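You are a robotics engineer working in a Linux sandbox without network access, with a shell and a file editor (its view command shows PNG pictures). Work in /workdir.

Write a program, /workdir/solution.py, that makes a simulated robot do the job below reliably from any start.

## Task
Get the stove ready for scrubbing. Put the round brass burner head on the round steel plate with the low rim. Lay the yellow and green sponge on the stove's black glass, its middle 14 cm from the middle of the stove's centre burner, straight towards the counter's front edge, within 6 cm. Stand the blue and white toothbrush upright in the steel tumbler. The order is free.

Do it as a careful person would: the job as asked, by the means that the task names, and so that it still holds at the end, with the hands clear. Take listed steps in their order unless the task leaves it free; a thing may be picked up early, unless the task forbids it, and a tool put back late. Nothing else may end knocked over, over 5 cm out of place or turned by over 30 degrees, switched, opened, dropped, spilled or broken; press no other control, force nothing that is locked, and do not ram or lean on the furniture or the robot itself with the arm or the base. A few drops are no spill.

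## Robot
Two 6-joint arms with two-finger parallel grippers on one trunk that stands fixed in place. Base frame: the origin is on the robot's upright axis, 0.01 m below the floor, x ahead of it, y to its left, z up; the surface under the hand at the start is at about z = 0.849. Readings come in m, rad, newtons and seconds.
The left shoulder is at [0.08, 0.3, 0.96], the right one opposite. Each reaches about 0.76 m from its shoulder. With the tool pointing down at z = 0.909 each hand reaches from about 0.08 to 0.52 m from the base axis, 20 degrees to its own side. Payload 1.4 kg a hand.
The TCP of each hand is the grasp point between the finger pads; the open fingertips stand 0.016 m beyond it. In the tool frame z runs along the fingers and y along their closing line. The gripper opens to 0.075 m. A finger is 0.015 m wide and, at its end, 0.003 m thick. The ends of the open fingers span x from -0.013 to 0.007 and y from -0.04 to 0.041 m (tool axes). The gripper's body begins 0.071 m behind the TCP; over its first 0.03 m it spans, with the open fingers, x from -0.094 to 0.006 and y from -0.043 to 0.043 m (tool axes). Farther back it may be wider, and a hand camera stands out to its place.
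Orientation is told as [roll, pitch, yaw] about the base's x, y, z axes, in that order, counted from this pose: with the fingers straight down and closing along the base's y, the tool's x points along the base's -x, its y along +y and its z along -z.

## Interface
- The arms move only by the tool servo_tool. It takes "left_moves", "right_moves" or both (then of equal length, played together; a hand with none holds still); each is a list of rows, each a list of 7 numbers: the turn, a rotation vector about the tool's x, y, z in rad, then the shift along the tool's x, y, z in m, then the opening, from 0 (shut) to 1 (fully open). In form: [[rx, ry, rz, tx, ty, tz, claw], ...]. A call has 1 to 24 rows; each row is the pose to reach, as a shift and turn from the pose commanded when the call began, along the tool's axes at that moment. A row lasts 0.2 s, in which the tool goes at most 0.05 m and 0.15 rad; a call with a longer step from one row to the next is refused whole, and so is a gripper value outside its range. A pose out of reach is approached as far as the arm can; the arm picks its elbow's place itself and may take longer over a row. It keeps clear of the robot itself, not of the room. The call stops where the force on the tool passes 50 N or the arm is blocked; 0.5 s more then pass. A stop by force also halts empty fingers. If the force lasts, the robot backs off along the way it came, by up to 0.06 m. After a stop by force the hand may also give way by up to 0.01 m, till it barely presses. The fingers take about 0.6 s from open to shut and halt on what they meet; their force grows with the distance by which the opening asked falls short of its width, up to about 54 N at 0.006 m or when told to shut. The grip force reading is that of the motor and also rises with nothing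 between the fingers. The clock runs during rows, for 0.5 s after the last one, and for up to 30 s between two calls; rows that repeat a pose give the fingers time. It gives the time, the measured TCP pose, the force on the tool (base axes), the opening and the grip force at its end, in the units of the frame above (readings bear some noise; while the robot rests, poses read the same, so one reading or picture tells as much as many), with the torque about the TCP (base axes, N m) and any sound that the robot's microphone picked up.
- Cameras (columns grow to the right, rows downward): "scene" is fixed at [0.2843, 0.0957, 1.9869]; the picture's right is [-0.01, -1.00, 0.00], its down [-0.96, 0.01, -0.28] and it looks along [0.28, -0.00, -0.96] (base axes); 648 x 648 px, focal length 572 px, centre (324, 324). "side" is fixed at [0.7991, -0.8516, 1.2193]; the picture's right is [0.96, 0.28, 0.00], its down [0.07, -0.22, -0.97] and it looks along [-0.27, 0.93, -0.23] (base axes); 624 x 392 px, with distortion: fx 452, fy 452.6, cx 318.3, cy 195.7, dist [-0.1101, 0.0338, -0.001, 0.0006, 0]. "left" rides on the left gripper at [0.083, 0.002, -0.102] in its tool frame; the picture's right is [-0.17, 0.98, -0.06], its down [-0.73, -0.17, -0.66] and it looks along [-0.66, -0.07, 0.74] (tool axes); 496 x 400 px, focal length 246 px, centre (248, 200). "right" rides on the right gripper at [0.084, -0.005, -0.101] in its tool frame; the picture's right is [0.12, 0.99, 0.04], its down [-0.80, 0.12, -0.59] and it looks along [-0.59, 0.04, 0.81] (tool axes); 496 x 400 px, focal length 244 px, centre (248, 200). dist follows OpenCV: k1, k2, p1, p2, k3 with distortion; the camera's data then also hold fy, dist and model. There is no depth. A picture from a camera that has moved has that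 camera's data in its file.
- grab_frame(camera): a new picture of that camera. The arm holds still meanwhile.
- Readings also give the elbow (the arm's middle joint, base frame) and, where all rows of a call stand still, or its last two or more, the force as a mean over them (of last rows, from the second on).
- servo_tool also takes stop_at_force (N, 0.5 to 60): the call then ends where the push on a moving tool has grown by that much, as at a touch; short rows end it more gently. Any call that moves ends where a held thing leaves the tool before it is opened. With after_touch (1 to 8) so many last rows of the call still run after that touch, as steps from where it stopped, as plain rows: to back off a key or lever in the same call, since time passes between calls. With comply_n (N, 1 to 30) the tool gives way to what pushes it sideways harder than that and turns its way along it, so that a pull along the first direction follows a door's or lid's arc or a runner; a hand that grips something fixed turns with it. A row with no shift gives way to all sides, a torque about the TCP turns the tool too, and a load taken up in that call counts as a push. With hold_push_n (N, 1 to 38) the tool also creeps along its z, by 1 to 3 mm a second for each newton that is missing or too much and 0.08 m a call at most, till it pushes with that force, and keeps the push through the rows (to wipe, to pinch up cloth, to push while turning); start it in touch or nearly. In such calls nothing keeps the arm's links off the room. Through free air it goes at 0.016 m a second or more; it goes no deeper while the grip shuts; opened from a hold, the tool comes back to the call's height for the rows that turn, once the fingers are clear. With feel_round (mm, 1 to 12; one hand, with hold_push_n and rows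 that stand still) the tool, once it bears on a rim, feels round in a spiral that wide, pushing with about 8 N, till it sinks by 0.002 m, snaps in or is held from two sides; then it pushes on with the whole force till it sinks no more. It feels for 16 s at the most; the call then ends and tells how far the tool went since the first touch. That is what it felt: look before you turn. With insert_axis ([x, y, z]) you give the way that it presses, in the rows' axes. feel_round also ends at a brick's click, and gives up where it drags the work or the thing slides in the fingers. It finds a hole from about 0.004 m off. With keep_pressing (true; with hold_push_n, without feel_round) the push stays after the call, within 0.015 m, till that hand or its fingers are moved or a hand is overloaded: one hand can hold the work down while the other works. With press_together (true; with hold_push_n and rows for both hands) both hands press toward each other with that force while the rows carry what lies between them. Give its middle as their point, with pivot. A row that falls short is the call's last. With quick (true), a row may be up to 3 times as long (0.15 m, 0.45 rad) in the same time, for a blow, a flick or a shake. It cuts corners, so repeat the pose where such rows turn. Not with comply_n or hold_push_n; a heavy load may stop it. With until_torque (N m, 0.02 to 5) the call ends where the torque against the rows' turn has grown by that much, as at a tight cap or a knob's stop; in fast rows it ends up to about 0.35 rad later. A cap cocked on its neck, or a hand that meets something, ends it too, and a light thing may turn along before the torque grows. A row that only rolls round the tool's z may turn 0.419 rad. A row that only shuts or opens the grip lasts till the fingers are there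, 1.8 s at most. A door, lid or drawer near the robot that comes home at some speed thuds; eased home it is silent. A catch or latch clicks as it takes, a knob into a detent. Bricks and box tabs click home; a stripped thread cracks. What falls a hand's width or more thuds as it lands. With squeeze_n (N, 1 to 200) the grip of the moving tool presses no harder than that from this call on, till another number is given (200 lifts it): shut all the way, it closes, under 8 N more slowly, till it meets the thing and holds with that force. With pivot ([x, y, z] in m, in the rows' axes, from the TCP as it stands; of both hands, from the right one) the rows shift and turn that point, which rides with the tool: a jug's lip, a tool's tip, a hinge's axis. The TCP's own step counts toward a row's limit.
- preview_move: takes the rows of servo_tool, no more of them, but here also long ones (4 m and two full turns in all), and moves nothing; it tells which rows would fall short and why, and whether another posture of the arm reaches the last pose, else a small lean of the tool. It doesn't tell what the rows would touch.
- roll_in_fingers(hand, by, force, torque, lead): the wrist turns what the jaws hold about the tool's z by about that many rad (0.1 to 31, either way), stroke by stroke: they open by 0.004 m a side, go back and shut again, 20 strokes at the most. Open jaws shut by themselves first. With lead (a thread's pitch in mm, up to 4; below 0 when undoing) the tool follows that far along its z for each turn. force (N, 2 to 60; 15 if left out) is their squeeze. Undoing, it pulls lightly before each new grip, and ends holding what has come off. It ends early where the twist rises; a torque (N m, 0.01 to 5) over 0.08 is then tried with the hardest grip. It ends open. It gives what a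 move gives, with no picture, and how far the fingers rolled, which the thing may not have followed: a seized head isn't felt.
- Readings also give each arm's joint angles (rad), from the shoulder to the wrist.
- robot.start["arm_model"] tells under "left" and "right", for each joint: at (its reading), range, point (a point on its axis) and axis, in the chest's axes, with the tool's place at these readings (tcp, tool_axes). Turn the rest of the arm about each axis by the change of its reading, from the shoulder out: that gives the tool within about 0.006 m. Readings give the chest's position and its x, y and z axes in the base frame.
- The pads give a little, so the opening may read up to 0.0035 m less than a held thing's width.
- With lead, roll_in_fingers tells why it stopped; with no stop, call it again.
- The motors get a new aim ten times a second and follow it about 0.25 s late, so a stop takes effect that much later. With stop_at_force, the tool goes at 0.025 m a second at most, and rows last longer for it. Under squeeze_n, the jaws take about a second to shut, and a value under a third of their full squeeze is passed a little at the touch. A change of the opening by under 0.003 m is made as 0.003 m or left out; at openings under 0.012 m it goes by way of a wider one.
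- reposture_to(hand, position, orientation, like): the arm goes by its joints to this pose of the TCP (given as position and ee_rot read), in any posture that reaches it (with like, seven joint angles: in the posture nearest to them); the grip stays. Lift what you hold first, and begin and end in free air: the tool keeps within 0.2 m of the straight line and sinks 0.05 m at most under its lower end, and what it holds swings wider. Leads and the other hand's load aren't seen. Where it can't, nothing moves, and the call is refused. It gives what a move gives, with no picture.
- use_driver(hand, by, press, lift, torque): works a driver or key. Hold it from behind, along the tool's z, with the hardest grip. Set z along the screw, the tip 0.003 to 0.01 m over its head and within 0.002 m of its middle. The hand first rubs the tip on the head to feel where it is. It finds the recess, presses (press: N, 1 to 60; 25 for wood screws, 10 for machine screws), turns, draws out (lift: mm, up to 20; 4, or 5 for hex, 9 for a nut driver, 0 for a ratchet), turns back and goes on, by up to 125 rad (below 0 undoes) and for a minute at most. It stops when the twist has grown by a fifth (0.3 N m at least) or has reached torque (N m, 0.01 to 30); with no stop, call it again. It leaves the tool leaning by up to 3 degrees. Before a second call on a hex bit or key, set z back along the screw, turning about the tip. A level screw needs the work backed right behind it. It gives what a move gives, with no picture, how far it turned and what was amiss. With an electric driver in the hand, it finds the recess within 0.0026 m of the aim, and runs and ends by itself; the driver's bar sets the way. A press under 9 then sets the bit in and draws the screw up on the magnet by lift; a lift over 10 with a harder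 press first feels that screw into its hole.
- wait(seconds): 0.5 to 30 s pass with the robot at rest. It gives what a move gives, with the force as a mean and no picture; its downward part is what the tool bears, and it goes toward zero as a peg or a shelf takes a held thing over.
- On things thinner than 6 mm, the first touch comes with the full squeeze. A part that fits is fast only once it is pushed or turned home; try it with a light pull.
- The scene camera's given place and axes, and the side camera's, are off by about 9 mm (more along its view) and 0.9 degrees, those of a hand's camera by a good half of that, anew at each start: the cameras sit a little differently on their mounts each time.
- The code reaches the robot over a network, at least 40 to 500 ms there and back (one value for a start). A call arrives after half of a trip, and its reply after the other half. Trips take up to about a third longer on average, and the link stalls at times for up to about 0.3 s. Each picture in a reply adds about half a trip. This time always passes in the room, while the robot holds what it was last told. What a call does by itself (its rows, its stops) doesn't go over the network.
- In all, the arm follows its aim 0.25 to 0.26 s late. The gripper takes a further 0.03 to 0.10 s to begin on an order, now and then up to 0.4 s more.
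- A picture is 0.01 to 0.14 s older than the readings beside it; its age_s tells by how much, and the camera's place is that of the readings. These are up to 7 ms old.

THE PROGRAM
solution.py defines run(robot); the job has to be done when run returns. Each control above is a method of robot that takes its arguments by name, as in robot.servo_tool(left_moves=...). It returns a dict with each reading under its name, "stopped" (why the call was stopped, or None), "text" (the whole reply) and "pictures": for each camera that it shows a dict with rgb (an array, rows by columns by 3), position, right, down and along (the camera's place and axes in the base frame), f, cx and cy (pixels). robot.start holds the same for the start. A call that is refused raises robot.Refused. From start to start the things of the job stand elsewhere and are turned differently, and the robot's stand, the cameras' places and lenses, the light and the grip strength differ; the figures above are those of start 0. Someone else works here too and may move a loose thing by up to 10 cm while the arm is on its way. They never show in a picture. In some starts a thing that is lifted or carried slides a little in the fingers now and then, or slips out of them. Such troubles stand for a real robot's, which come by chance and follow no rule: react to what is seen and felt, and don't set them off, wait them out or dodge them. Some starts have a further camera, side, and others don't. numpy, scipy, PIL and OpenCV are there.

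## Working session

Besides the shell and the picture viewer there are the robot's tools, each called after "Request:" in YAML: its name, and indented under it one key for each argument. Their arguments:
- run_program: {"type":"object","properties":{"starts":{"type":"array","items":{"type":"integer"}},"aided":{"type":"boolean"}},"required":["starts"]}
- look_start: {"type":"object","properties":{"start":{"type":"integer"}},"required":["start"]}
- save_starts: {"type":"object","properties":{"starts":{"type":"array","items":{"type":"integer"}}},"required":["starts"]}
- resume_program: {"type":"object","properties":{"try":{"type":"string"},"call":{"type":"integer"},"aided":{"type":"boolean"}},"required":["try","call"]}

Start 0 reads:
t: 0.0
left_position: [0.3972, 0.2975, 0.8862]
left_ee_rot: [-0.007, -0.005, -0.008]
left_contact_force: [-0.3, 0.1, -1.4]
left_wrist_torque: [0.02, 0.01, 0.03]
left_opening: 0.075
left_grip_force: 0.0
left_joint angles: [0.005, 0.463, 0.0, 1.628, 1.045, 1.564, -0.005]
left_elbow: [0.198, 0.299, 1.1961]
right_position: [0.3977, -0.3013, 0.8847]
right_ee_rot: [0.007, -0.005, -0.004]
right_contact_force: [0.9, 0.2, 0.1]
right_wrist_torque: [0.0, 0.03, -0.02]
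right_opening: 0.075
right_grip_force: 0.1
right_joint angles: [-0.007, 0.466, 0.0, 1.63, 1.042, 1.564, -0.003]
right_elbow: [0.199, -0.3011, 1.1961]
chest position: [-0.0, 0.0002, 0.9602]
chest axes: [[1.0, 0.0, 0.0], [0.0, 1.0, 0.0], [0.0, 0.0, 1.0]]
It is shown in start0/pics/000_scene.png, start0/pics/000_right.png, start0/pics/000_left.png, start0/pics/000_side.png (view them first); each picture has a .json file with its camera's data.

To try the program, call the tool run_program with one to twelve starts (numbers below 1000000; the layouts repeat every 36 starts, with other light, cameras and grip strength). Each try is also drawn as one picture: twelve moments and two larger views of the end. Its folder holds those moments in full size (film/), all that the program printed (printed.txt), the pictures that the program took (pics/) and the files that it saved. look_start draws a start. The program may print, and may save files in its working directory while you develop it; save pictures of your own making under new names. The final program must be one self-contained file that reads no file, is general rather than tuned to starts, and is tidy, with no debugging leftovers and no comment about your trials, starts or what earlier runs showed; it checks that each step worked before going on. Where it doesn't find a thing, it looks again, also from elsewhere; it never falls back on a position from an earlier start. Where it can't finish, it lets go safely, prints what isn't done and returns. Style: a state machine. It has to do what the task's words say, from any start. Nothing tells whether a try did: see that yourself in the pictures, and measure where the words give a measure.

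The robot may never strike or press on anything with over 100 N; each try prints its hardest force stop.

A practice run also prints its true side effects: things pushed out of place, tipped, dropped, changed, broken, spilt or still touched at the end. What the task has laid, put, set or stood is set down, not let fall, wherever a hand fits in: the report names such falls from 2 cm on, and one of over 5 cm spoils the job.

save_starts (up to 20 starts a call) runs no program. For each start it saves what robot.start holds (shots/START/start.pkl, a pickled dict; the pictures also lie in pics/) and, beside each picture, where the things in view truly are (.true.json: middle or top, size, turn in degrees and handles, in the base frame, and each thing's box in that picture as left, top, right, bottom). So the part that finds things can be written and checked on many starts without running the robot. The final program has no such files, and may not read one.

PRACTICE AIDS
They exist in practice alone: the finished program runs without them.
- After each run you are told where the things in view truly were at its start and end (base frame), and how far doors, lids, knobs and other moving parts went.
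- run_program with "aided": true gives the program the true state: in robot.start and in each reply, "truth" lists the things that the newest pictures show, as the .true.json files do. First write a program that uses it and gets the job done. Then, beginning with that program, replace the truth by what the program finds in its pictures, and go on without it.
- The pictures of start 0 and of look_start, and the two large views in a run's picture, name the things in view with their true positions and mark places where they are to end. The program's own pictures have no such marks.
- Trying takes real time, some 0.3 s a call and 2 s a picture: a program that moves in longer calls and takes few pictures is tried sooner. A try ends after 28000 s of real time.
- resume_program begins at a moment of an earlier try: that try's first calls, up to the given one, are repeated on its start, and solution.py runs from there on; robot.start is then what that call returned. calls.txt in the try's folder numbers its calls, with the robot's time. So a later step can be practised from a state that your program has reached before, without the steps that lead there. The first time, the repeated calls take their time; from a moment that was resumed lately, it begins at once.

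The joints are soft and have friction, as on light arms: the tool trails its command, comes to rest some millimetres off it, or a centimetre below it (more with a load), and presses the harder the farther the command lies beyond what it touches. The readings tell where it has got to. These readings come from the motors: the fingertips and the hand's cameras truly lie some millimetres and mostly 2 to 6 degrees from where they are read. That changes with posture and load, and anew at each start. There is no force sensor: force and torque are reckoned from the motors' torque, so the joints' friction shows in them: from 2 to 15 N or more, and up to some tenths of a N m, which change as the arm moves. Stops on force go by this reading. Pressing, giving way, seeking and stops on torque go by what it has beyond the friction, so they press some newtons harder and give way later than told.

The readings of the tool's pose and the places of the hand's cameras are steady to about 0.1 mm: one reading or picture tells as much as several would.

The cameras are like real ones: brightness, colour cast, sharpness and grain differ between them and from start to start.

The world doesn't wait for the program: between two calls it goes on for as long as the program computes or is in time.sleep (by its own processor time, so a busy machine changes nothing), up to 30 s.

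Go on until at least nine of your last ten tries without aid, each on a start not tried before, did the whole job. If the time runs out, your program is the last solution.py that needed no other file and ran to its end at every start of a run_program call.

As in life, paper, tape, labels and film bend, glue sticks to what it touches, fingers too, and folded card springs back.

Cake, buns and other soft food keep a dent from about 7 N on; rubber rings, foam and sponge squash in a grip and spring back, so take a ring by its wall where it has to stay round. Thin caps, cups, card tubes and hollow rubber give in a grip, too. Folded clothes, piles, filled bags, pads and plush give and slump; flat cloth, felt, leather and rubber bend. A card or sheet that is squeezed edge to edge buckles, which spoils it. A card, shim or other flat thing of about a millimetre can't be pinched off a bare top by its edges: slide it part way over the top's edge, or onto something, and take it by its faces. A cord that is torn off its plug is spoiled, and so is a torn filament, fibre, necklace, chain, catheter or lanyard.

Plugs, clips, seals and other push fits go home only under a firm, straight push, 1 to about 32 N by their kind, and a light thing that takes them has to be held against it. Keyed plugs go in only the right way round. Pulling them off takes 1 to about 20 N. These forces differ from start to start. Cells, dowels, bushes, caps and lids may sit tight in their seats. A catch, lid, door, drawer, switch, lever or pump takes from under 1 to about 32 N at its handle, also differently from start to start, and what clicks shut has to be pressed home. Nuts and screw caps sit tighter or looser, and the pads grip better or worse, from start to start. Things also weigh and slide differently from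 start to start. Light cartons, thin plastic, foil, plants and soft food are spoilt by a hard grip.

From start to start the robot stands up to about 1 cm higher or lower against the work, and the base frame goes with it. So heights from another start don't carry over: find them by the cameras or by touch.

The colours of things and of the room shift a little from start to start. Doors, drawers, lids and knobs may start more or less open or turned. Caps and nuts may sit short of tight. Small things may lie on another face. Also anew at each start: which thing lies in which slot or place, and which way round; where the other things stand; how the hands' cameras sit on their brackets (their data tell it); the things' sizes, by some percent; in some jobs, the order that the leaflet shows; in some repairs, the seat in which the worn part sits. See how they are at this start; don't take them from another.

```bash
cd /workdir; ls -laR . | head -50; cat start0/pics/*.json; nproc; free -g; python3 -c "import cv2, scipy, numpy; print(cv2.__version__, scipy.__version__, numpy.__version__)"; pip list 2>/dev/null
```

```text
.:
total 16
drwxr-xr-x  4 agent agent 4096 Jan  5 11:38 .
drwxr-xr-x 22 root  root  4096 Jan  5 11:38 ..
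drwxr-xr-x  2 agent agent 4096 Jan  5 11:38 pics
drwxr-xr-x  3 agent agent 4096 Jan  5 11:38 start0

./pics:
total 8
drwxr-xr-x 2 agent agent 4096 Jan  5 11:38 .
drwxr-xr-x 4 agent agent 4096 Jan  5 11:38 ..

./start0:
total 12
drwxr-xr-x 3 agent agent 4096 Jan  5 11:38 .
drwxr-xr-x 4 agent agent 4096 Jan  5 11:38 ..
drwxr-xr-x 2 agent agent 4096 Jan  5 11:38 pics

./start0/pics:
total 1812
drwxr-xr-x 2 agent agent   4096 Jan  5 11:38 .
drwxr-xr-x 3 agent agent   4096 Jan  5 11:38 ..
-rw-r--r-- 1 agent agent    199 Jan  1  1970 000_left.json
-rw-r--r-- 1 agent agent 323977 Jan  1  1970 000_left.png
-rw-r--r-- 1 agent agent    199 Jan  1  1970 000_right.json
-rw-r--r-- 1 agent agent 283476 Jan  1  1970 000_right.png
-rw-r--r-- 1 agent agent    196 Jan  1  1970 000_scene.json
-rw-r--r-- 1 agent agent 807594 Jan  1  1970 000_scene.png
-rw-r--r-- 1 agent agent    276 Jan  1  1970 000_side.json
-rw-r--r-- 1 agent agent 402976 Jan  1  1970 000_side.png
{"position": [0.3145, 0.3015, 0.9873], "right": [0.1774, 0.9824, 0.0595], "down": [0.7232, -0.1711, 0.6691], "along": [0.6674, -0.0756, -0.7408], "f": 245.5, "cx": 248.0, "cy": 200.0, "age_s": 0.025}{"position": [0.3141, -0.3075, 0.9856], "right": [-0.1129, 0.9931, -0.0328], "down": [0.796, 0.1101, 0.5952], "along": [0.5947, 0.0412, -0.8029], "f": 244.0, "cx": 248.0, "cy": 200.0, "age_s": 0.034}{"position": [0.2843, 0.0957, 1.9869], "right": [-0.0091, -1.0, 0.0], "down": [-0.9605, 0.0088, -0.2783], "along": [0.2783, -0.0025, -0.9605], "f": 571.9, "cx": 324.0, "cy": 324.0, "age_s": 0.105}{"position": [0.7991, -0.8516, 1.2193], "right": [0.9596, 0.2813, 0.0], "down": [0.0656, -0.2238, -0.9724], "along": [-0.2735, 0.9332, -0.2332], "f": 452.0, "cx": 318.3, "cy": 195.7, "fy": 452.6, "dist": [-0.1101, 0.0338, -0.001, 0.0006, 0], "model":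 "radial", "age_s": 0.086}2
               total        used        free      shared  buff/cache   available
Mem:               3           0           3           0           0           3
Swap:              0           0           0
4.12.0 1.16.1 2.3.5
```

View /workdir/start0/pics/000_scene.png

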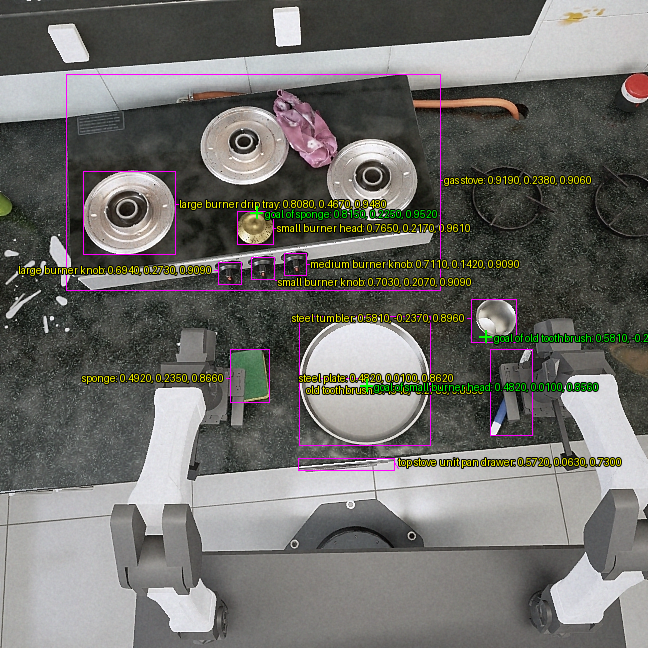

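View /workdir/start0/pics/000_side.png

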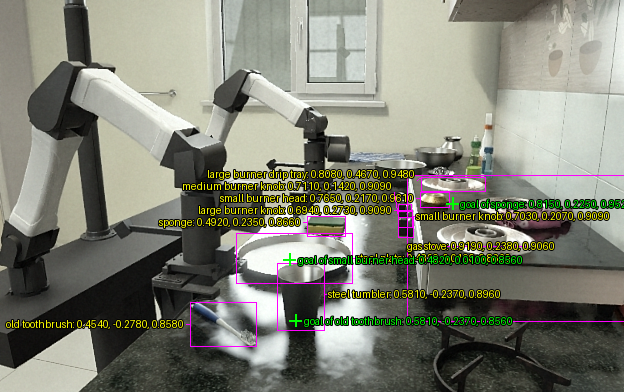

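View /workdir/start0/pics/000_left.png

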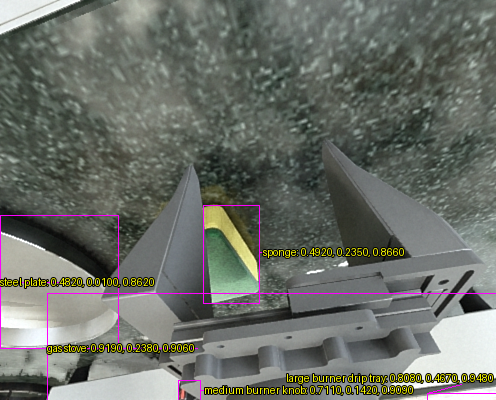

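View /workdir/start0/pics/000_right.png

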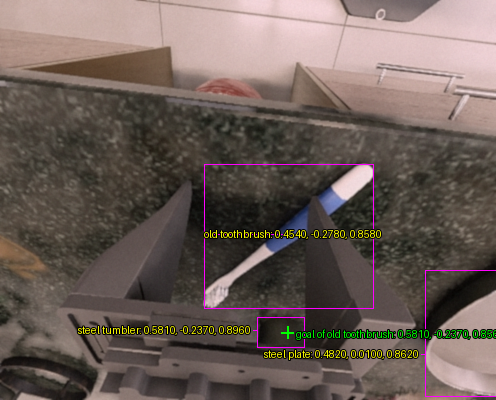

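Request:
save_starts:
  starts: [0,1,2,3,4,5,6,7,8,9,10,11,12,13,14,15,16,17,18,19]

```text
shots/0: start.pkl, pics/000_scene.true.json, pics/000_right.true.json, pics/000_left.true.json, pics/000_side.true.json
shots/1: start.pkl, pics/000_scene.true.json, pics/000_right.true.json, pics/000_left.true.json, pics/000_side.true.json
shots/2: start.pkl, pics/000_scene.true.json, pics/000_right.true.json, pics/000_left.true.json, pics/000_side.true.json
shots/3: start.pkl, pics/000_scene.true.json, pics/000_right.true.json, pics/000_left.true.json, pics/000_side.true.json
shots/4: start.pkl, pics/000_scene.true.json, pics/000_right.true.json, pics/000_left.true.json, pics/000_side.true.json
shots/5: start.pkl, pics/000_scene.true.json, pics/000_right.true.json, pics/000_left.true.json, pics/000_side.true.json
shots/6: start.pkl, pics/000_scene.true.json, pics/000_right.true.json, pics/000_left.true.json, pics/000_side.true.json
shots/7: start.pkl, pics/000_scene.true.json, pics/000_right.true.json, pics/000_left.true.json, pics/000_side.true.json
shots/8: start.pkl, pics/000_scene.true.json, pics/000_right.true.json, pics/000_left.true.json, pics/000_side.true.json
shots/9: start.pkl, pics/000_scene.true.json, pics/000_right.true.json, pics/000_left.true.json, pics/000_side.true.json
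shots/10: start.pkl, pics/000_scene.true.json, pics/000_right.true.json, pics/000_left.true.json, pics/000_side.true.json
shots/11: start.pkl, pics/000_scene.true.json, pics/000_right.true.json, pics/000_left.true.json, pics/000_side.true.json
shots/12: start.pkl, pics/000_scene.true.json, pics/000_right.true.json, pics/000_left.true.json, pics/000_side.true.json
shots/13: start.pkl, pics/000_scene.true.json, pics/000_right.true.json, pics/000_left.true.json, pics/000_side.true.json
shots/14: start.pkl, pics/000_scene.true.json, pics/000_right.true.json, pics/000_left.true.json, pics/000_side.true.json
shots/15: start.pkl, pics/000_scene.true.json, pics/000_right.true.json, pics/000_left.true.json, pics/000_side.true.json
shots/16: start.pkl, pics/000_scene.true.json, pics/000_right.true.json, pics/000_left.true.json, pics/000_side.true.json
shots/17: start.pkl, pics/000_scene.true.json, pics/000_right.true.json, pics/000_left.true.json, pics/000_side.true.json
shots/18: start.pkl, pics/000_scene.true.json, pics/000_right.true.json, pics/000_left.true.json, pics/000_side.true.json
shots/19: start.pkl, pics/000_scene.true.json, pics/000_right.true.json, pics/000_left.true.json, pics/000_side.true.json
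```

```bash
cd /workdir; ls -R shots | head -40; cat shots/0/pics/*scene.true.json; python3 -c "
import pickle
d=pickle.load(open('shots/0/start.pkl','rb'))
for k,v in d.items():
    if k!='pictures': print(k,':',v)
for k,v in d['pictures'].items(): print(k,{a:(b if a!='rgb' else b.shape) for a,b in v.items()})
"
```

```text
shots:
0
1
10
11
12
13
14
15
16
17
18
19
2
3
4
5
6
7
8
9

shots/0:
pics
start.pkl

shots/0/pics:
000_left.json
000_left.png
000_left.true.json
000_right.json
000_right.png
000_right.true.json
000_scene.json
000_scene.png
000_scene.true.json
000_side.json
000_side.png
000_side.true.json

{"time_s": 0.0, "things": [{"name": "small burner head", "centre": [0.765, 0.217, 0.961], "size": [0.069, 0.069, 0.024], "yaw": -83.0, "tilt": 0, "foot_top_z": [0.949, 0.973], "box": [237, 211, 273, 244]}, {"name": "steel plate", "centre": [0.482, 0.01, 0.862], "size": [0.254, 0.248, 0.026], "yaw": 65.0, "tilt": 0, "foot_top_z": [0.849, 0.875], "box": [299, 316, 430, 445]}, {"name": "sponge", "centre": [0.492, 0.235, 0.866], "corners": [[0.541, 0.212, 0.853], [0.532, 0.271, 0.853], [0.444, 0.259, 0.866], [0.452, 0.199, 0.853]], "top_z": 0.881, "box": [230, 349, 269, 402]}, {"name": "gas stove", "centre": [0.919, 0.238, 0.906], "size": [0.718, 0.41, 0.114], "yaw": -83.0, "tilt": 0, "foot_top_z": [0.849, 0.963], "box": [66, 74, 440, 290]}, {"name": "old toothbrush", "centre": [0.454, -0.278, 0.858], "size": [0.19, 0.015, 0.017], "yaw": -28.0, "tilt": 0, "foot_top_z": [0.849, 0.866], "handles": [[0.42, -0.26, 0.854]], "box": [490, 349, 532, 435]}, {"name": "steel tumbler", "centre": [0.581, -0.237, 0.896], "size": [0.075, 0.073, 0.092], "yaw": -150.0, "tilt": 0, "foot_top_z": [0.849, 0.942], "box": [471, 299, 516, 342]}, {"name": "large burner knob", "centre": [0.694,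 0.273, 0.909], "handles": [[0.683, 0.271, 0.909]], "moves": "turns", "axis": [-0.99, -0.13, 0.0], "pivot": [0.705, 0.274, 0.909], "now": 0.0, "shut_open": [0.0, 170.0], "box": [218, 262, 241, 284]}, {"name": "small burner knob", "centre": [0.703, 0.207, 0.909], "handles": [[0.692, 0.206, 0.909]], "moves": "turns", "axis": [-0.99, -0.13, 0.0], "pivot": [0.714, 0.209, 0.909], "now": 0.0, "shut_open": [0.0, 170.0], "box": [251, 257, 274, 279]}, {"name": "top stove unit pan drawer", "centre": [0.572, 0.063, 0.73], "handles": [[0.326, 0.046, 0.746]], "moves": "slides", "axis": [-1.0, -0.07, 0.0], "now": 0.0, "shut_open": [0.0, 0.475], "box": [298, 458, 394, 470]}, {"name": "medium burner knob", "centre": [0.711, 0.142, 0.909], "handles": [[0.7, 0.14, 0.909]], "moves": "turns", "axis": [-0.99, -0.13, 0.0], "pivot": [0.722, 0.143, 0.909], "now": 0.0, "shut_open": [0.0, 170.0], "box": [284, 253, 306, 275]}, {"name": "large burner drip tray", "centre": [0.808, 0.467, 0.948], "size": [0.18, 0.18, 0.013], "yaw": -83.0, "tilt": 0, "foot_top_z": [0.941, 0.954], "box": [83, 171, 175, 254]}]}stopped : None
text : t: 0.0
left_position: [0.3972, 0.2975, 0.8862]
left_ee_rot: [-0.007, -0.005, -0.008]
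left_contact_force: [-0.3, 0.1, -1.4]
left_wrist_torque: [0.02, 0.01, 0.03]
left_opening: 0.075
left_grip_force: 0.0
left_joint angles: [0.005, 0.463, 0.0, 1.628, 1.045, 1.564, -0.005]
left_elbow: [0.198, 0.299, 1.1961]
right_position: [0.3977, -0.3013, 0.8847]
right_ee_rot: [0.007, -0.005, -0.004]
right_contact_force: [0.9, 0.2, 0.1]
right_wrist_torque: [0.0, 0.03, -0.02]
right_opening: 0.075
right_grip_force: 0.1
right_joint angles: [-0.007, 0.466, 0.0, 1.63, 1.042, 1.564, -0.003]
right_elbow: [0.199, -0.3011, 1.1961]
chest position: [-0.0, 0.0002, 0.9602]
chest axes: [[1.0, 0.0, 0.0], [0.0, 1.0, 0.0], [0.0, 0.0, 1.0]]
t : 0.0
left_position : [0.3972, 0.2975, 0.8862]
left_ee_rot : [-0.007, -0.005, -0.008]
left_contact_force : [-0.3, 0.1, -1.4]
left_wrist_torque : [0.02, 0.01, 0.03]
left_opening : 0.075
left_grip_force : 0.0
left_joint angles : [0.005, 0.463, 0.0, 1.628, 1.045, 1.564, -0.005]
left_elbow : [0.198, 0.299, 1.1961]
right_position : [0.3977, -0.3013, 0.8847]
right_ee_rot : [0.007, -0.005, -0.004]
right_contact_force : [0.9, 0.2, 0.1]
right_wrist_torque : [0.0, 0.03, -0.02]
right_opening : 0.075
right_grip_force : 0.1
right_joint angles : [-0.007, 0.466, 0.0, 1.63, 1.042, 1.564, -0.003]
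right_elbow : [0.199, -0.3011, 1.1961]
chest position : [-0.0, 0.0002, 0.9602]
chest axes : [[1.0, 0.0, 0.0], [0.0, 1.0, 0.0], [0.0, 0.0, 1.0]]
arm_model : {'left': {'at': [0.00471, 0.46269, 0.0, 1.62769, 1.0458, 1.56451, -0.00454], 'range': [[-2.58309, 3.01942], [-1.53589, 2.05949], [0.0, 0.0], [0.03491, 3.05433], [-1.53589, 1.53589], [0.03491, 3.10669], [-2.05949, 2.05949]], 'point': [[0.06, 0.3, -0.0409], [0.08, 0.2999, 0.0], [0.08, 0.2999, 0.0], [0.1979, 0.2993, 0.2362], [0.4403, 0.2982, 0.1666], [0.4802, 0.298, 0.0929], [0.4409, 0.298, 0.0573]], 'axis': [[0.0, 0.0, -1.0], [0.0047, 1.0, 0.0], [0.0, 0.0, 0.0], [0.0047, 1.0, 0.0], [0.0047, 1.0, 0.0], [1.0, -0.0047, 0.0053], [-0.0052, 0.0063, 1.0]], 'slides': [False, False, False, False, False, False, False], 'tcp': [0.3976, 0.2976, -0.0739], 'tool_axes': [[-0.9999, 0.0093, -0.0053], [0.0093, 0.9999, -0.0063], [0.0052, -0.0063, -1.0]]}, 'right': {'at': [-0.00716, 0.46583, 0.0, 1.62961, 1.04144, 1.56312, -0.00401], 'range': [[-2.58309, 3.01942], [-1.53589, 2.05949], [0.0, 0.0], [0.03491, 3.05433], [-1.53589, 1.53589], [0.03491, 3.10669], [-2.05949, 2.05949]], 'point': [[0.06, -0.3, -0.0409], [0.08, -0.3001, 0.0], [0.08, -0.3001, 0.0], [0.1986, -0.301, 0.2359], [0.4407, -0.3027, 0.1651], [0.4805, -0.303, 0.0912], [0.4412, -0.3025, 0.0558]], 'axis': [[0.0, 0.0, 1.0], [0.0072, 1.0, 0.0], [0.0, 0.0, 0.0], [0.0072, 1.0, 0.0], [0.0072, 1.0, 0.0], [-1.0, 0.0072, -0.0047], [0.0047, 0.0077, -1.0]], 'slides': [False, False, False, False, False, False, False], 'tcp': [0.3978, -0.3013, -0.0754], 'tool_axes': [[-1.0, 0.0032, -0.0047], [0.0031, 1.0, 0.0077], [0.0047, 0.0077, -1.0]]}}
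scene {'position': array([0.2843, 0.0957, 1.9869]), 'right': array([-0.0091, -1.    ,  0.    ]), 'down': array([-0.9605,  0.0088, -0.2783]), 'along': array([ 0.2783, -0.0025, -0.9605]), 'f': 571.9, 'cx': 324.0, 'cy': 324.0, 'age_s': 0.105, 'rgb': (648, 648, 3)}
right {'position': array([ 0.3141, -0.3075,  0.9856]), 'right': array([-0.1129,  0.9931, -0.0328]), 'down': array([0.796 , 0.1101, 0.5952]), 'along': array([ 0.5947,  0.0412, -0.8029]), 'f': 244.0, 'cx': 248.0, 'cy': 200.0, 'age_s': 0.034, 'rgb': (400, 496, 3)}
left {'position': array([0.3145, 0.3015, 0.9873]), 'right': array([0.1774, 0.9824, 0.0595]), 'down': array([ 0.7232, -0.1711,  0.6691]), 'along': array([ 0.6674, -0.0756, -0.7408]), 'f': 245.5, 'cx': 248.0, 'cy': 200.0, 'age_s': 0.025, 'rgb': (400, 496, 3)}
side {'position': array([ 0.7991, -0.8516,  1.2193]), 'right': array([0.9596, 0.2813, 0.    ]), 'down': array([ 0.0656, -0.2238, -0.9724]), 'along': array([-0.2735,  0.9332, -0.2332]), 'f': 452.0, 'cx': 318.3, 'cy': 195.7, 'fy': 452.6, 'dist': array([-0.1101,  0.0338, -0.001 ,  0.0006,  0.    ]), 'model': 'radial', 'age_s': 0.086, 'rgb': (392, 624, 3)}
```

Request:
save_starts:
  starts: [20,21,22,23,24,25,26,27,28,29,30,31,32,33,34,35,36,37,38,39]

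```text
shots/20: start.pkl, pics/000_scene.true.json, pics/000_right.true.json, pics/000_left.true.json, pics/000_side.true.json
shots/21: start.pkl, pics/000_scene.true.json, pics/000_right.true.json, pics/000_left.true.json, pics/000_side.true.json
shots/22: start.pkl, pics/000_scene.true.json, pics/000_right.true.json, pics/000_left.true.json, pics/000_side.true.json
shots/23: start.pkl, pics/000_scene.true.json, pics/000_right.true.json, pics/000_left.true.json, pics/000_side.true.json
shots/24: start.pkl, pics/000_scene.true.json, pics/000_right.true.json, pics/000_left.true.json, pics/000_side.true.json
shots/25: start.pkl, pics/000_scene.true.json, pics/000_right.true.json, pics/000_left.true.json, pics/000_side.true.json
shots/26: start.pkl, pics/000_scene.true.json, pics/000_right.true.json, pics/000_left.true.json, pics/000_side.true.json
shots/27: start.pkl, pics/000_scene.true.json, pics/000_right.true.json, pics/000_left.true.json, pics/000_side.true.json
shots/28: start.pkl, pics/000_scene.true.json, pics/000_right.true.json, pics/000_left.true.json, pics/000_side.true.json
shots/29: start.pkl, pics/000_scene.true.json, pics/000_right.true.json, pics/000_left.true.json, pics/000_side.true.json
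shots/30: start.pkl, pics/000_scene.true.json, pics/000_right.true.json, pics/000_left.true.json, pics/000_side.true.json
shots/31: start.pkl, pics/000_scene.true.json, pics/000_right.true.json, pics/000_left.true.json, pics/000_side.true.json
shots/32: start.pkl, pics/000_scene.true.json, pics/000_right.true.json, pics/000_left.true.json, pics/000_side.true.json
shots/33: start.pkl, pics/000_scene.true.json, pics/000_right.true.json, pics/000_left.true.json, pics/000_side.true.json
shots/34: start.pkl, pics/000_scene.true.json, pics/000_right.true.json, pics/000_left.true.json, pics/000_side.true.json
shots/35: start.pkl, pics/000_scene.true.json, pics/000_right.true.json, pics/000_left.true.json, pics/000_side.true.json
shots/36: start.pkl, pics/000_scene.true.json, pics/000_right.true.json, pics/000_left.true.json, pics/000_side.true.json
shots/37: start.pkl, pics/000_scene.true.json, pics/000_right.true.json, pics/000_left.true.json, pics/000_side.true.json
shots/38: start.pkl, pics/000_scene.true.json, pics/000_right.true.json, pics/000_left.true.json, pics/000_side.true.json
shots/39: start.pkl, pics/000_scene.true.json, pics/000_right.true.json, pics/000_left.true.json, pics/000_side.true.json
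```

```bash
cd /workdir; mkdir -p dev; cat > dev/mont.py <<'E'
import sys, cv2, numpy as np
def mont(ims, cols, scale=1.0):
    h=max(i.shape[0] for i in ims); w=max(i.shape[1] for i in ims)
    rows=(len(ims)+cols-1)//cols
    out=np.zeros((rows*h,cols*w,3),np.uint8)
    for k,i in enumerate(ims):
        r,c=divmod(k,cols); out[r*h:r*h+i.shape[0],c*w:c*w+i.shape[1]]=i
    if scale!=1: out=cv2.resize(out,None,fx=scale,fy=scale,interpolation=cv2.INTER_AREA if scale<1 else cv2.INTER_CUBIC)
    return out
if __name__=='__main__':
    out=sys.argv[1]; cols=int(sys.argv[2]); sc=float(sys.argv[3])
    ims=[]
    for f in sys.argv[4:]:
        i=cv2.imread(f); cv2.putText(i,f[-34:],(4,14),0,0.5,(0,255,255),1); ims.append(i)
    cv2.imwrite(out,mont(ims,cols,sc))
E
python3 dev/mont.py dev/m1.png 3 1 shots/{0,1,2,3,4,5}/pics/000_scene.png; python3 dev/mont.py dev/m2.png 3 1 shots/{6,7,8,9,10,11}/pics/000_scene.png
```

```text
(no output)
```

View /workdir/dev/m1.png

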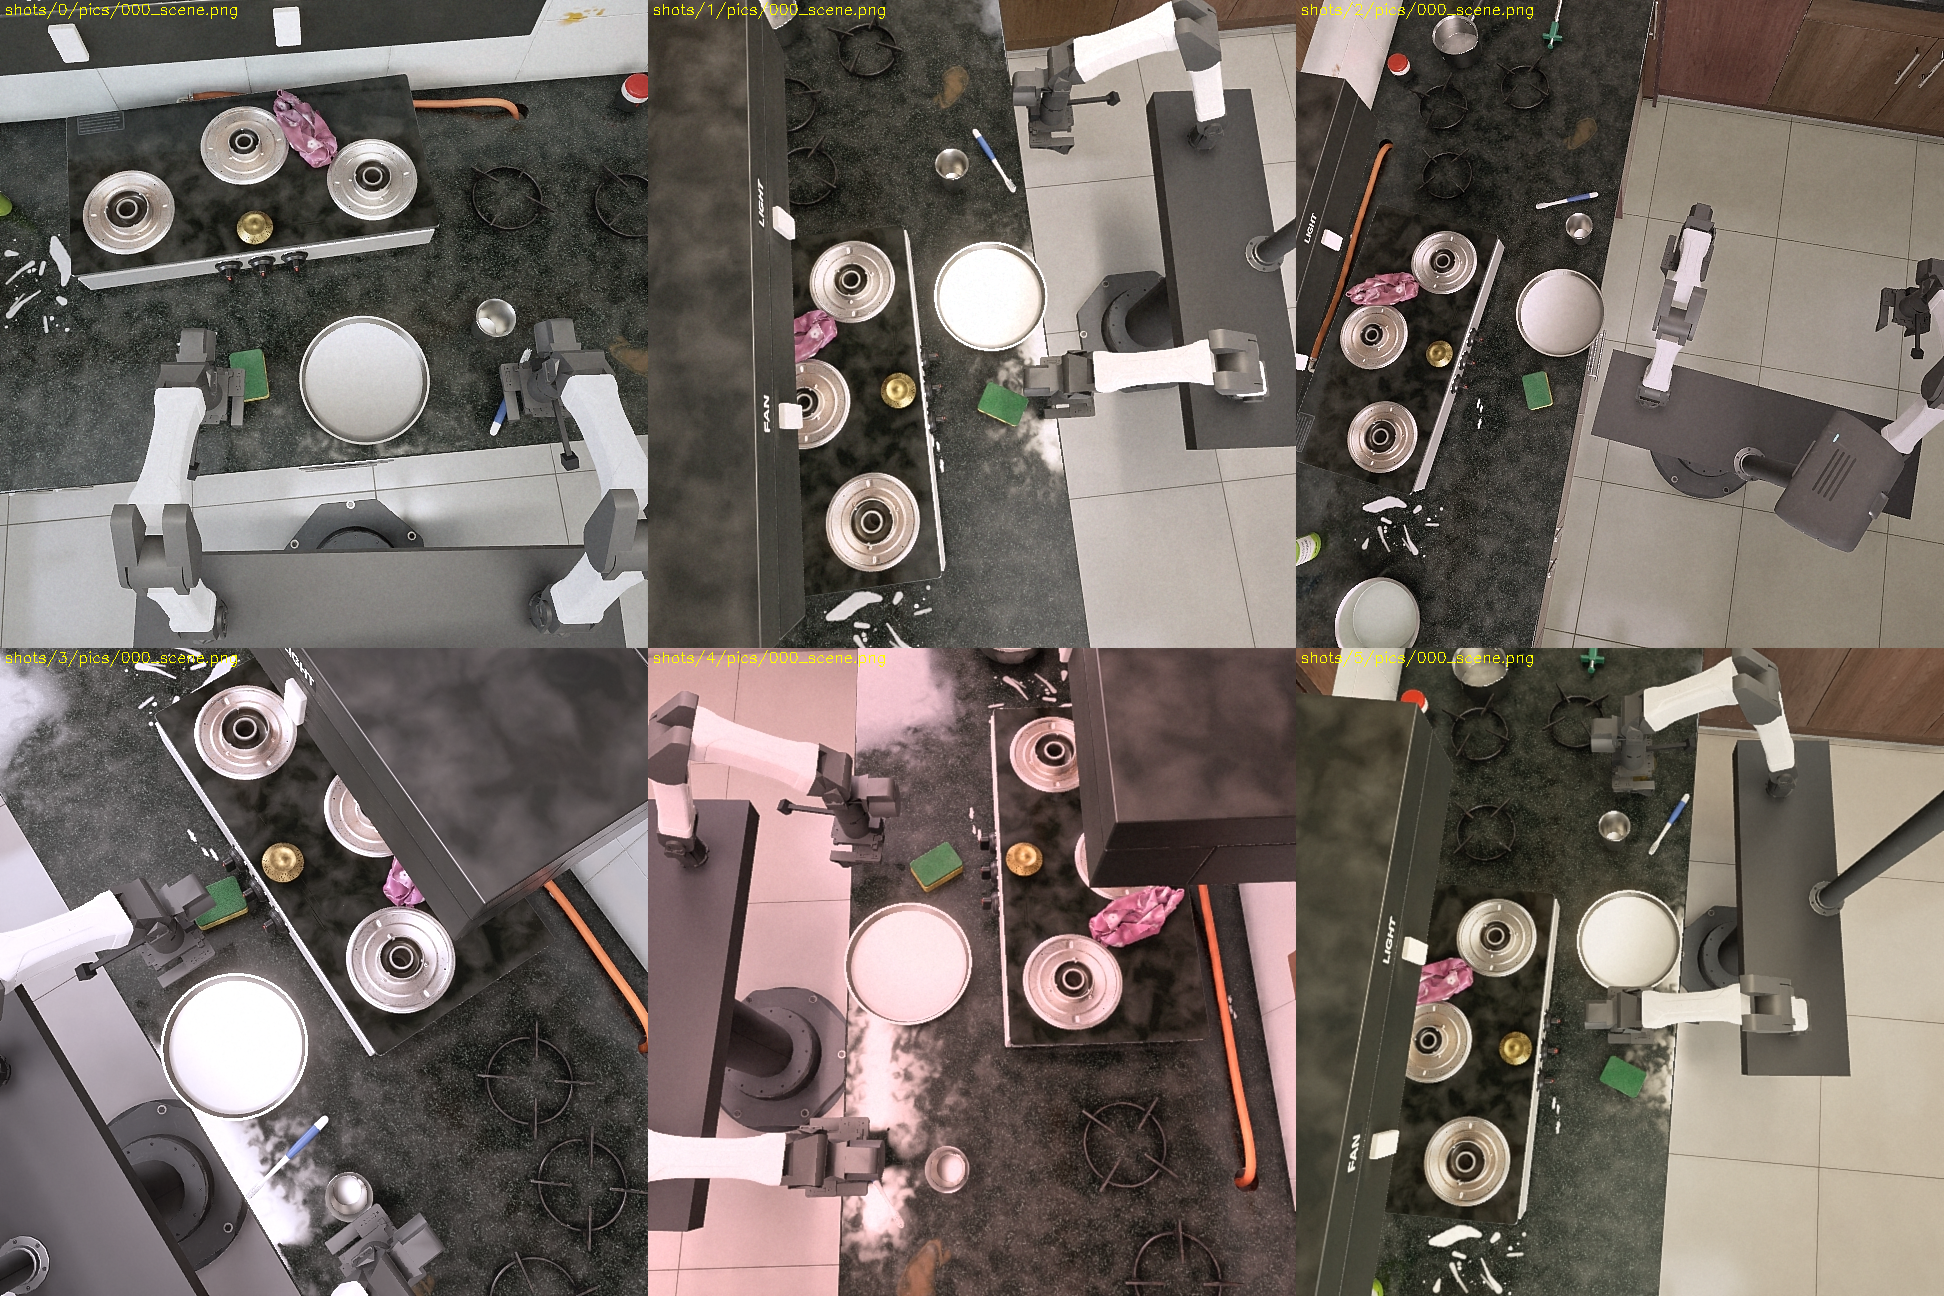

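View /workdir/dev/m2.png

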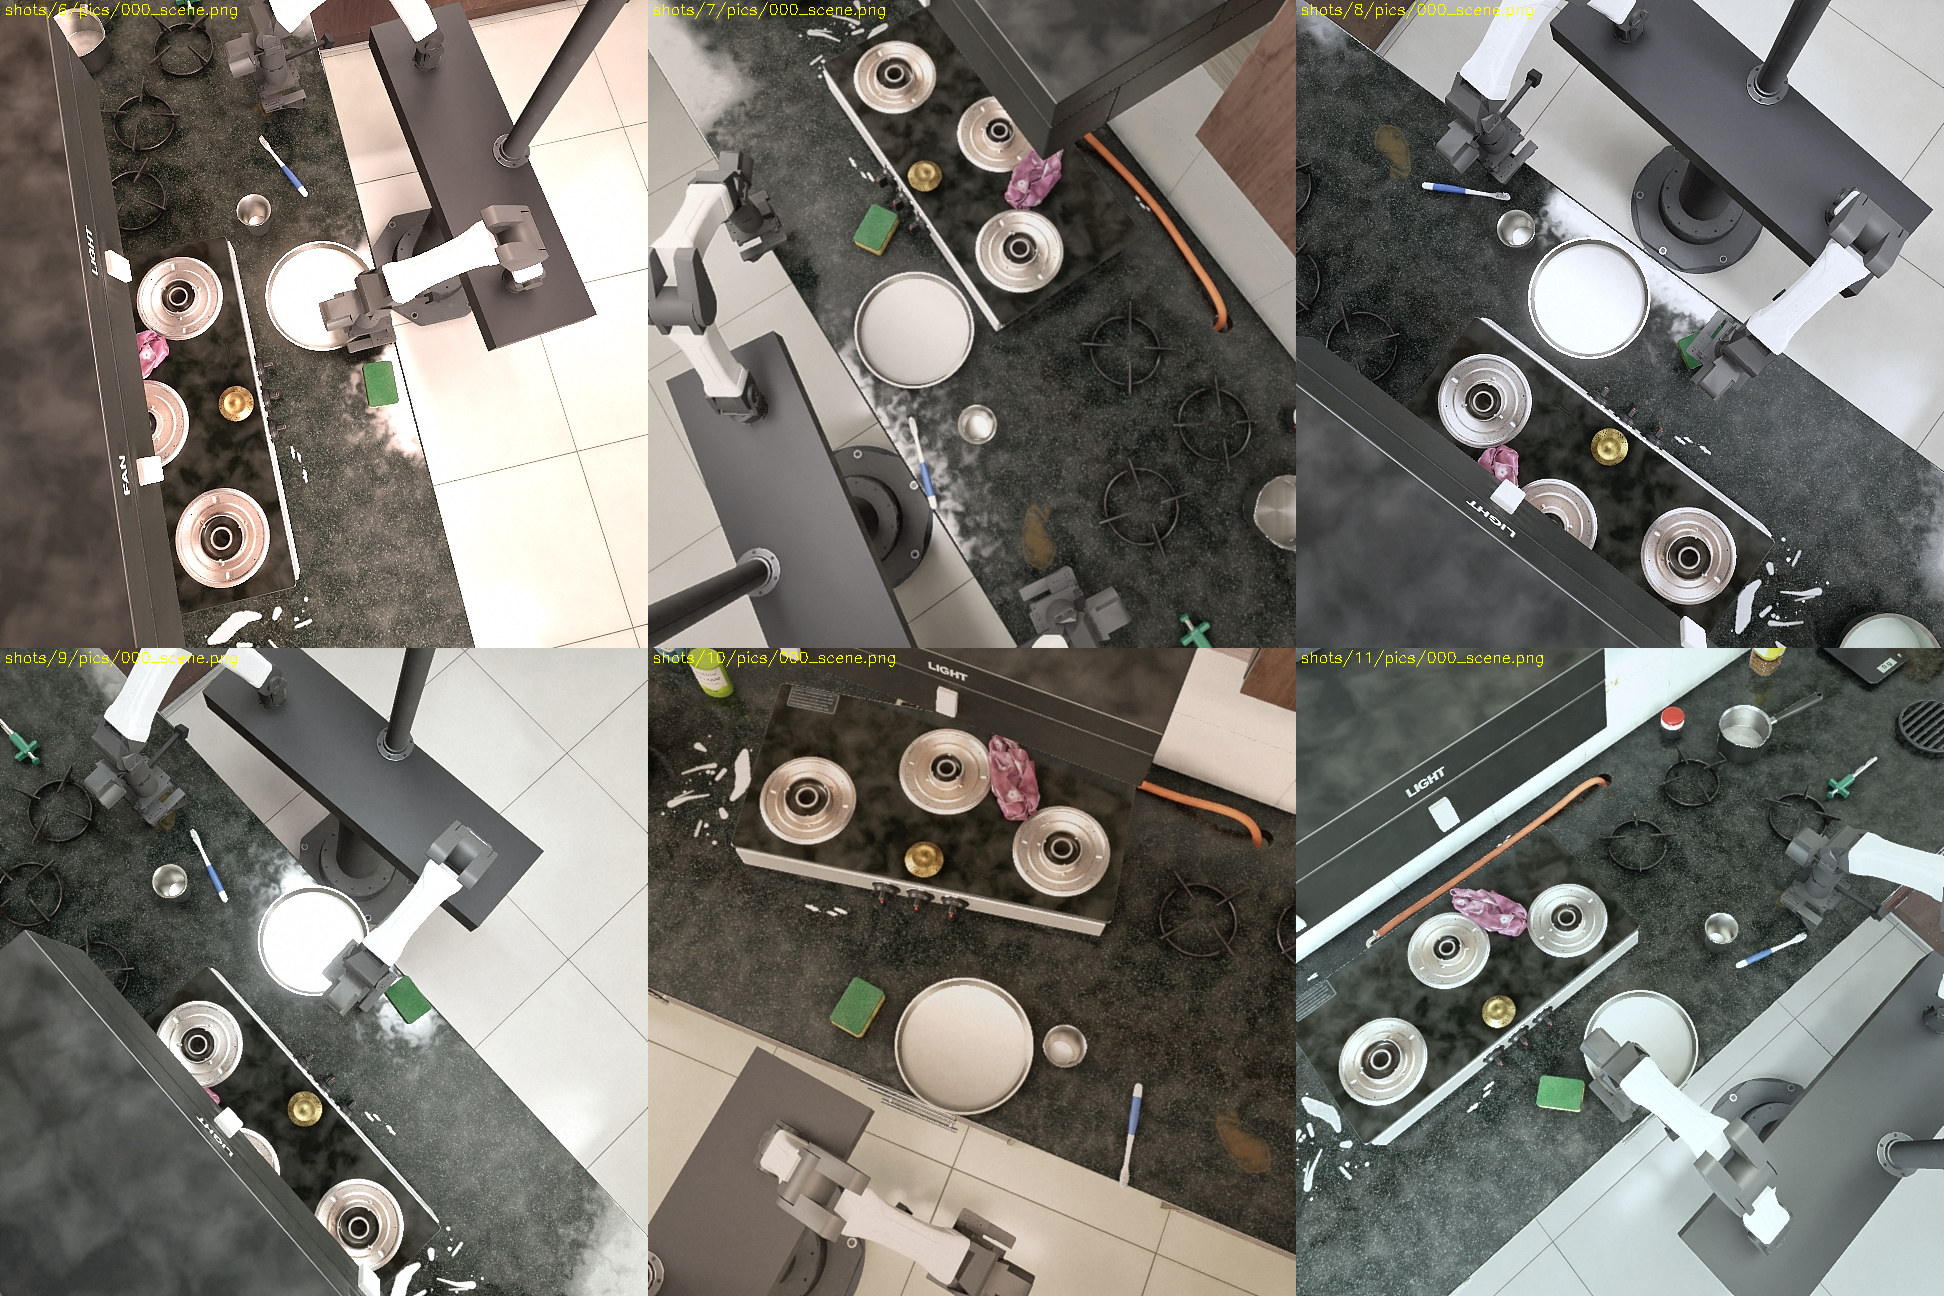

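```bash
cd /workdir; python3 dev/mont.py dev/m1.png 4 0.75 shots/{12,13,14,15,16,17,18,19,20,21,22,23}/pics/000_scene.png; python3 dev/mont.py dev/m2.png 4 0.75 shots/{24,25,26,27,28,29,30,31,32,33,34,35}/pics/000_scene.png
cat > dev/common.py <<'E'
import json,pickle,glob,os,numpy as np
def load(s):
    d=pickle.load(open(f'/workdir/shots/{s}/start.pkl','rb'))
    T={}
    for f in sorted(glob.glob(f'/workdir/shots/{s}/pics/*.true.json')):
        for t in json.load(open(f))['things']:
            T.setdefault(t['name'],t)
    return d,T
E
cd dev; python3 -c "
from common import *
names=set()
for s in range(40):
    d,T=load(s); names|=set(T)
    g=lambda n: (' '.join('%6.3f'%v for v in T[n]['centre'][:2]) if n in T else '   ---   --- ')
    tb=T.get('old toothbrush',{})
    print('%2d'%s,'H',g('small burner head'),'P',g('steel plate'),'S',g('sponge'),'B',g('old toothbrush'),'%5s'%tb.get('yaw'),'T',g('steel tumbler'),'st',T['gas stove']['yaw'],T['gas stove']['foot_top_z'][0],'side' in d['pictures'])
print(names)
"
```

```text
 0 H  0.765  0.217 P  0.482  0.010 S  0.492  0.235 B  0.454 -0.278 -28.0 T  0.581 -0.237 st -83.0 0.849 True
 1 H  0.786  0.294 P  0.588  0.078 S  0.573  0.321 B  0.566 -0.264 118.0 T  0.665 -0.211 st -85.0 0.849 True
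 2 H  0.025  0.867 P  0.227  0.604 S -0.001  0.607 B  0.565  0.682 117.0 T  0.466  0.609 st -1.0 0.834 True
 3 H  0.667  0.308 P  0.430  0.107 S  0.542  0.340 B  0.402 -0.100 -169.0 T  0.455 -0.201 st -91.0 0.833 True
 4 H  0.751  0.251 P  0.525  0.069 S  0.575  0.280 B  0.484 -0.343 -55.0 T  0.619 -0.318 st -87.0 0.833 True
 5 H  0.691  0.376 P  0.444  0.114 S  0.456  0.437 B  0.343 -0.197  59.0 T  0.483 -0.149 st -95.0 0.849 True
 6 H  0.733  0.386 P  0.495  0.203 S  0.436  0.432 B  0.485 -0.134 -71.0 T  0.584 -0.008 st -95.0 0.85 True
 7 H  0.592  0.570 P  0.432  0.303 S  0.454  0.546 B  0.327  0.046  80.0 T  0.460  0.060 st -83.0 0.831 True
 8 H  0.725  0.255 P  0.539  0.026 S  0.454  0.269 B  0.547 -0.324 124.0 T  0.537 -0.165 st -84.0 0.834 True
 9 H  0.720  0.399 P  0.438  0.172 S  0.400  0.419 B  0.467 -0.129 -113.0 T  0.557 -0.138 st -96.0 0.844 True
10 H  0.037  0.868 P  0.256  0.613 S  0.048  0.583 B  0.599  0.613 -74.0 T  0.418  0.685 st 16.0 0.838 True
11 H  0.737  0.389 P  0.488  0.214 S  0.536  0.411 B  0.431 -0.172 -110.0 T  0.539 -0.093 st -94.0 0.832 True
12 H  0.758  0.257 P  0.467  0.120 S  0.451  0.316 B  0.450 -0.131 153.0 T  0.418 -0.284 st -105.0 0.843 True
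13 H  0.602  0.152 P  0.412 -0.034 S  0.294  0.199 B  0.443 -0.305 179.0 T  0.458 -0.392 st -88.0 0.832 True
14 H  0.671  0.361 P  0.381  0.202 S  0.493  0.418 B  0.305 -0.143  90.0 T  0.447  0.002 st -86.0 0.838 True
15 H  0.720 -0.060 P  0.437 -0.304 S  0.420 -0.012 B  0.353 -0.614  75.0 T  0.443 -0.545 st -106.0 0.832 True
16 H  0.751  0.150 P  0.419 -0.061 S  0.487  0.195 B  0.377 -0.386 -64.0 T  0.485 -0.428 st -82.0 0.832 True
17 H  0.662  0.024 P  0.421 -0.199 S  0.464  0.028 B  0.392 -0.524 -168.0 T  0.463 -0.411 st -101.0 0.842 True
18 H  0.702  0.034 P  0.500 -0.154 S  0.431  0.049 B  0.535 -0.507 -179.0 T  0.577 -0.404 st -83.0 0.846 True
19 H  0.773  0.317 P  0.472  0.071 S  0.467  0.315 B  0.350 -0.237  85.0 T  0.464 -0.223 st -90.0 0.833 True
20 H  0.744  0.460 P  0.482  0.276 S  0.527  0.483 B  0.397 -0.026  93.0 T  0.545 -0.001 st -73.0 0.839 True
21 H  0.701  0.376 P  0.409  0.125 S  0.507  0.359 B  0.325 -0.242  94.0 T  0.526 -0.091 st -85.0 0.848 True
22 H  0.723  0.121 P  0.509 -0.065 S  0.436  0.167 B  0.512 -0.399  13.0 T  0.513 -0.323 st -85.0 0.836 True
23 H  0.731  0.207 P  0.440 -0.001 S  0.492  0.237 B  0.366 -0.234  90.0 T  0.492 -0.247 st -83.0 0.84 True
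24 H  0.716  0.391 P  0.442  0.201 S  0.580  0.431 B  0.434 -0.132  70.0 T  0.564 -0.083 st -96.0 0.848 True
25 H  0.787  0.287 P  0.522  0.053 S  0.597  0.351 B  0.494 -0.259 154.0 T  0.539 -0.168 st -82.0 0.848 True
26 H  0.656 -0.107 P  0.442 -0.327 S  0.518 -0.052 B  0.382 -0.517 170.0 T  0.453 -0.650 st -92.0 0.84 True
27 H  0.728 -0.010 P  0.478 -0.207 S  0.430  0.037 B  0.355 -0.536 -135.0 T  0.496 -0.417 st -97.0 0.84 True
28 H  0.643  0.486 P  0.454  0.291 S  0.430  0.512 B  0.343 -0.059 -84.0 T  0.465 -0.024 st -86.0 0.838 True
29 H  0.734  0.021 P  0.484 -0.164 S  0.601  0.052 B  0.404 -0.435  -5.0 T  0.573 -0.447 st -94.0 0.835 True
30 H  0.655  0.377 P  0.429  0.178 S  0.460  0.399 B  0.347 -0.210 -117.0 T  0.500 -0.087 st -92.0 0.838 True
31 H  0.711  0.172 P  0.484 -0.061 S  0.454  0.160 B  0.430 -0.284 -60.0 T  0.603 -0.262 st -86.0 0.834 True
32 H  0.693  0.289 P  0.454  0.050 S  0.540  0.316 B  0.447 -0.317  95.0 T  0.533 -0.298 st -84.0 0.847 True
33 H  0.778  0.193 P  0.475  0.045 S  0.549  0.254 B  0.364 -0.265 -85.0 T  0.535 -0.190 st -108.0 0.83 True
34 H  0.631 -0.226 P  0.362 -0.442 S  0.440 -0.243 B  0.349 -0.785 107.0 T  0.459 -0.692 st -93.0 0.835 True
35 H  0.698  0.006 P  0.455 -0.171 S  0.491  0.078 B  0.355 -0.497 -33.0 T  0.485 -0.384 st -96.0 0.84 True
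36 H  0.765  0.217 P  0.482  0.010 S  0.492  0.235 B  0.454 -0.278 -28.0 T  0.581 -0.237 st -83.0 0.849 True
37 H  0.786  0.294 P  0.588  0.078 S  0.573  0.321 B  0.566 -0.264 118.0 T  0.665 -0.211 st -85.0 0.849 True
38 H  0.025  0.867 P  0.227  0.604 S -0.001  0.607 B  0.565  0.682 117.0 T  0.466  0.609 st -1.0 0.834 True
39 H  0.667  0.308 P  0.430  0.107 S  0.542  0.340 B  0.402 -0.100 -169.0 T  0.456 -0.200 st -91.0 0.833 True
{'middle stove unit pan drawer', 'small burner knob', 'top stove unit pan drawer', 'large burner knob', 'medium burner knob', 'pan support', 'gas lighter', 'steel plate', 'large burner drip tray', 'sponge', 'gas stove', 'lighter button', 'steel tumbler', 'medium burner drip tray', 'basin of soapy water', 'old toothbrush', 'small burner head', 'small burner drip tray', 'right vessel cupboard door'}
```

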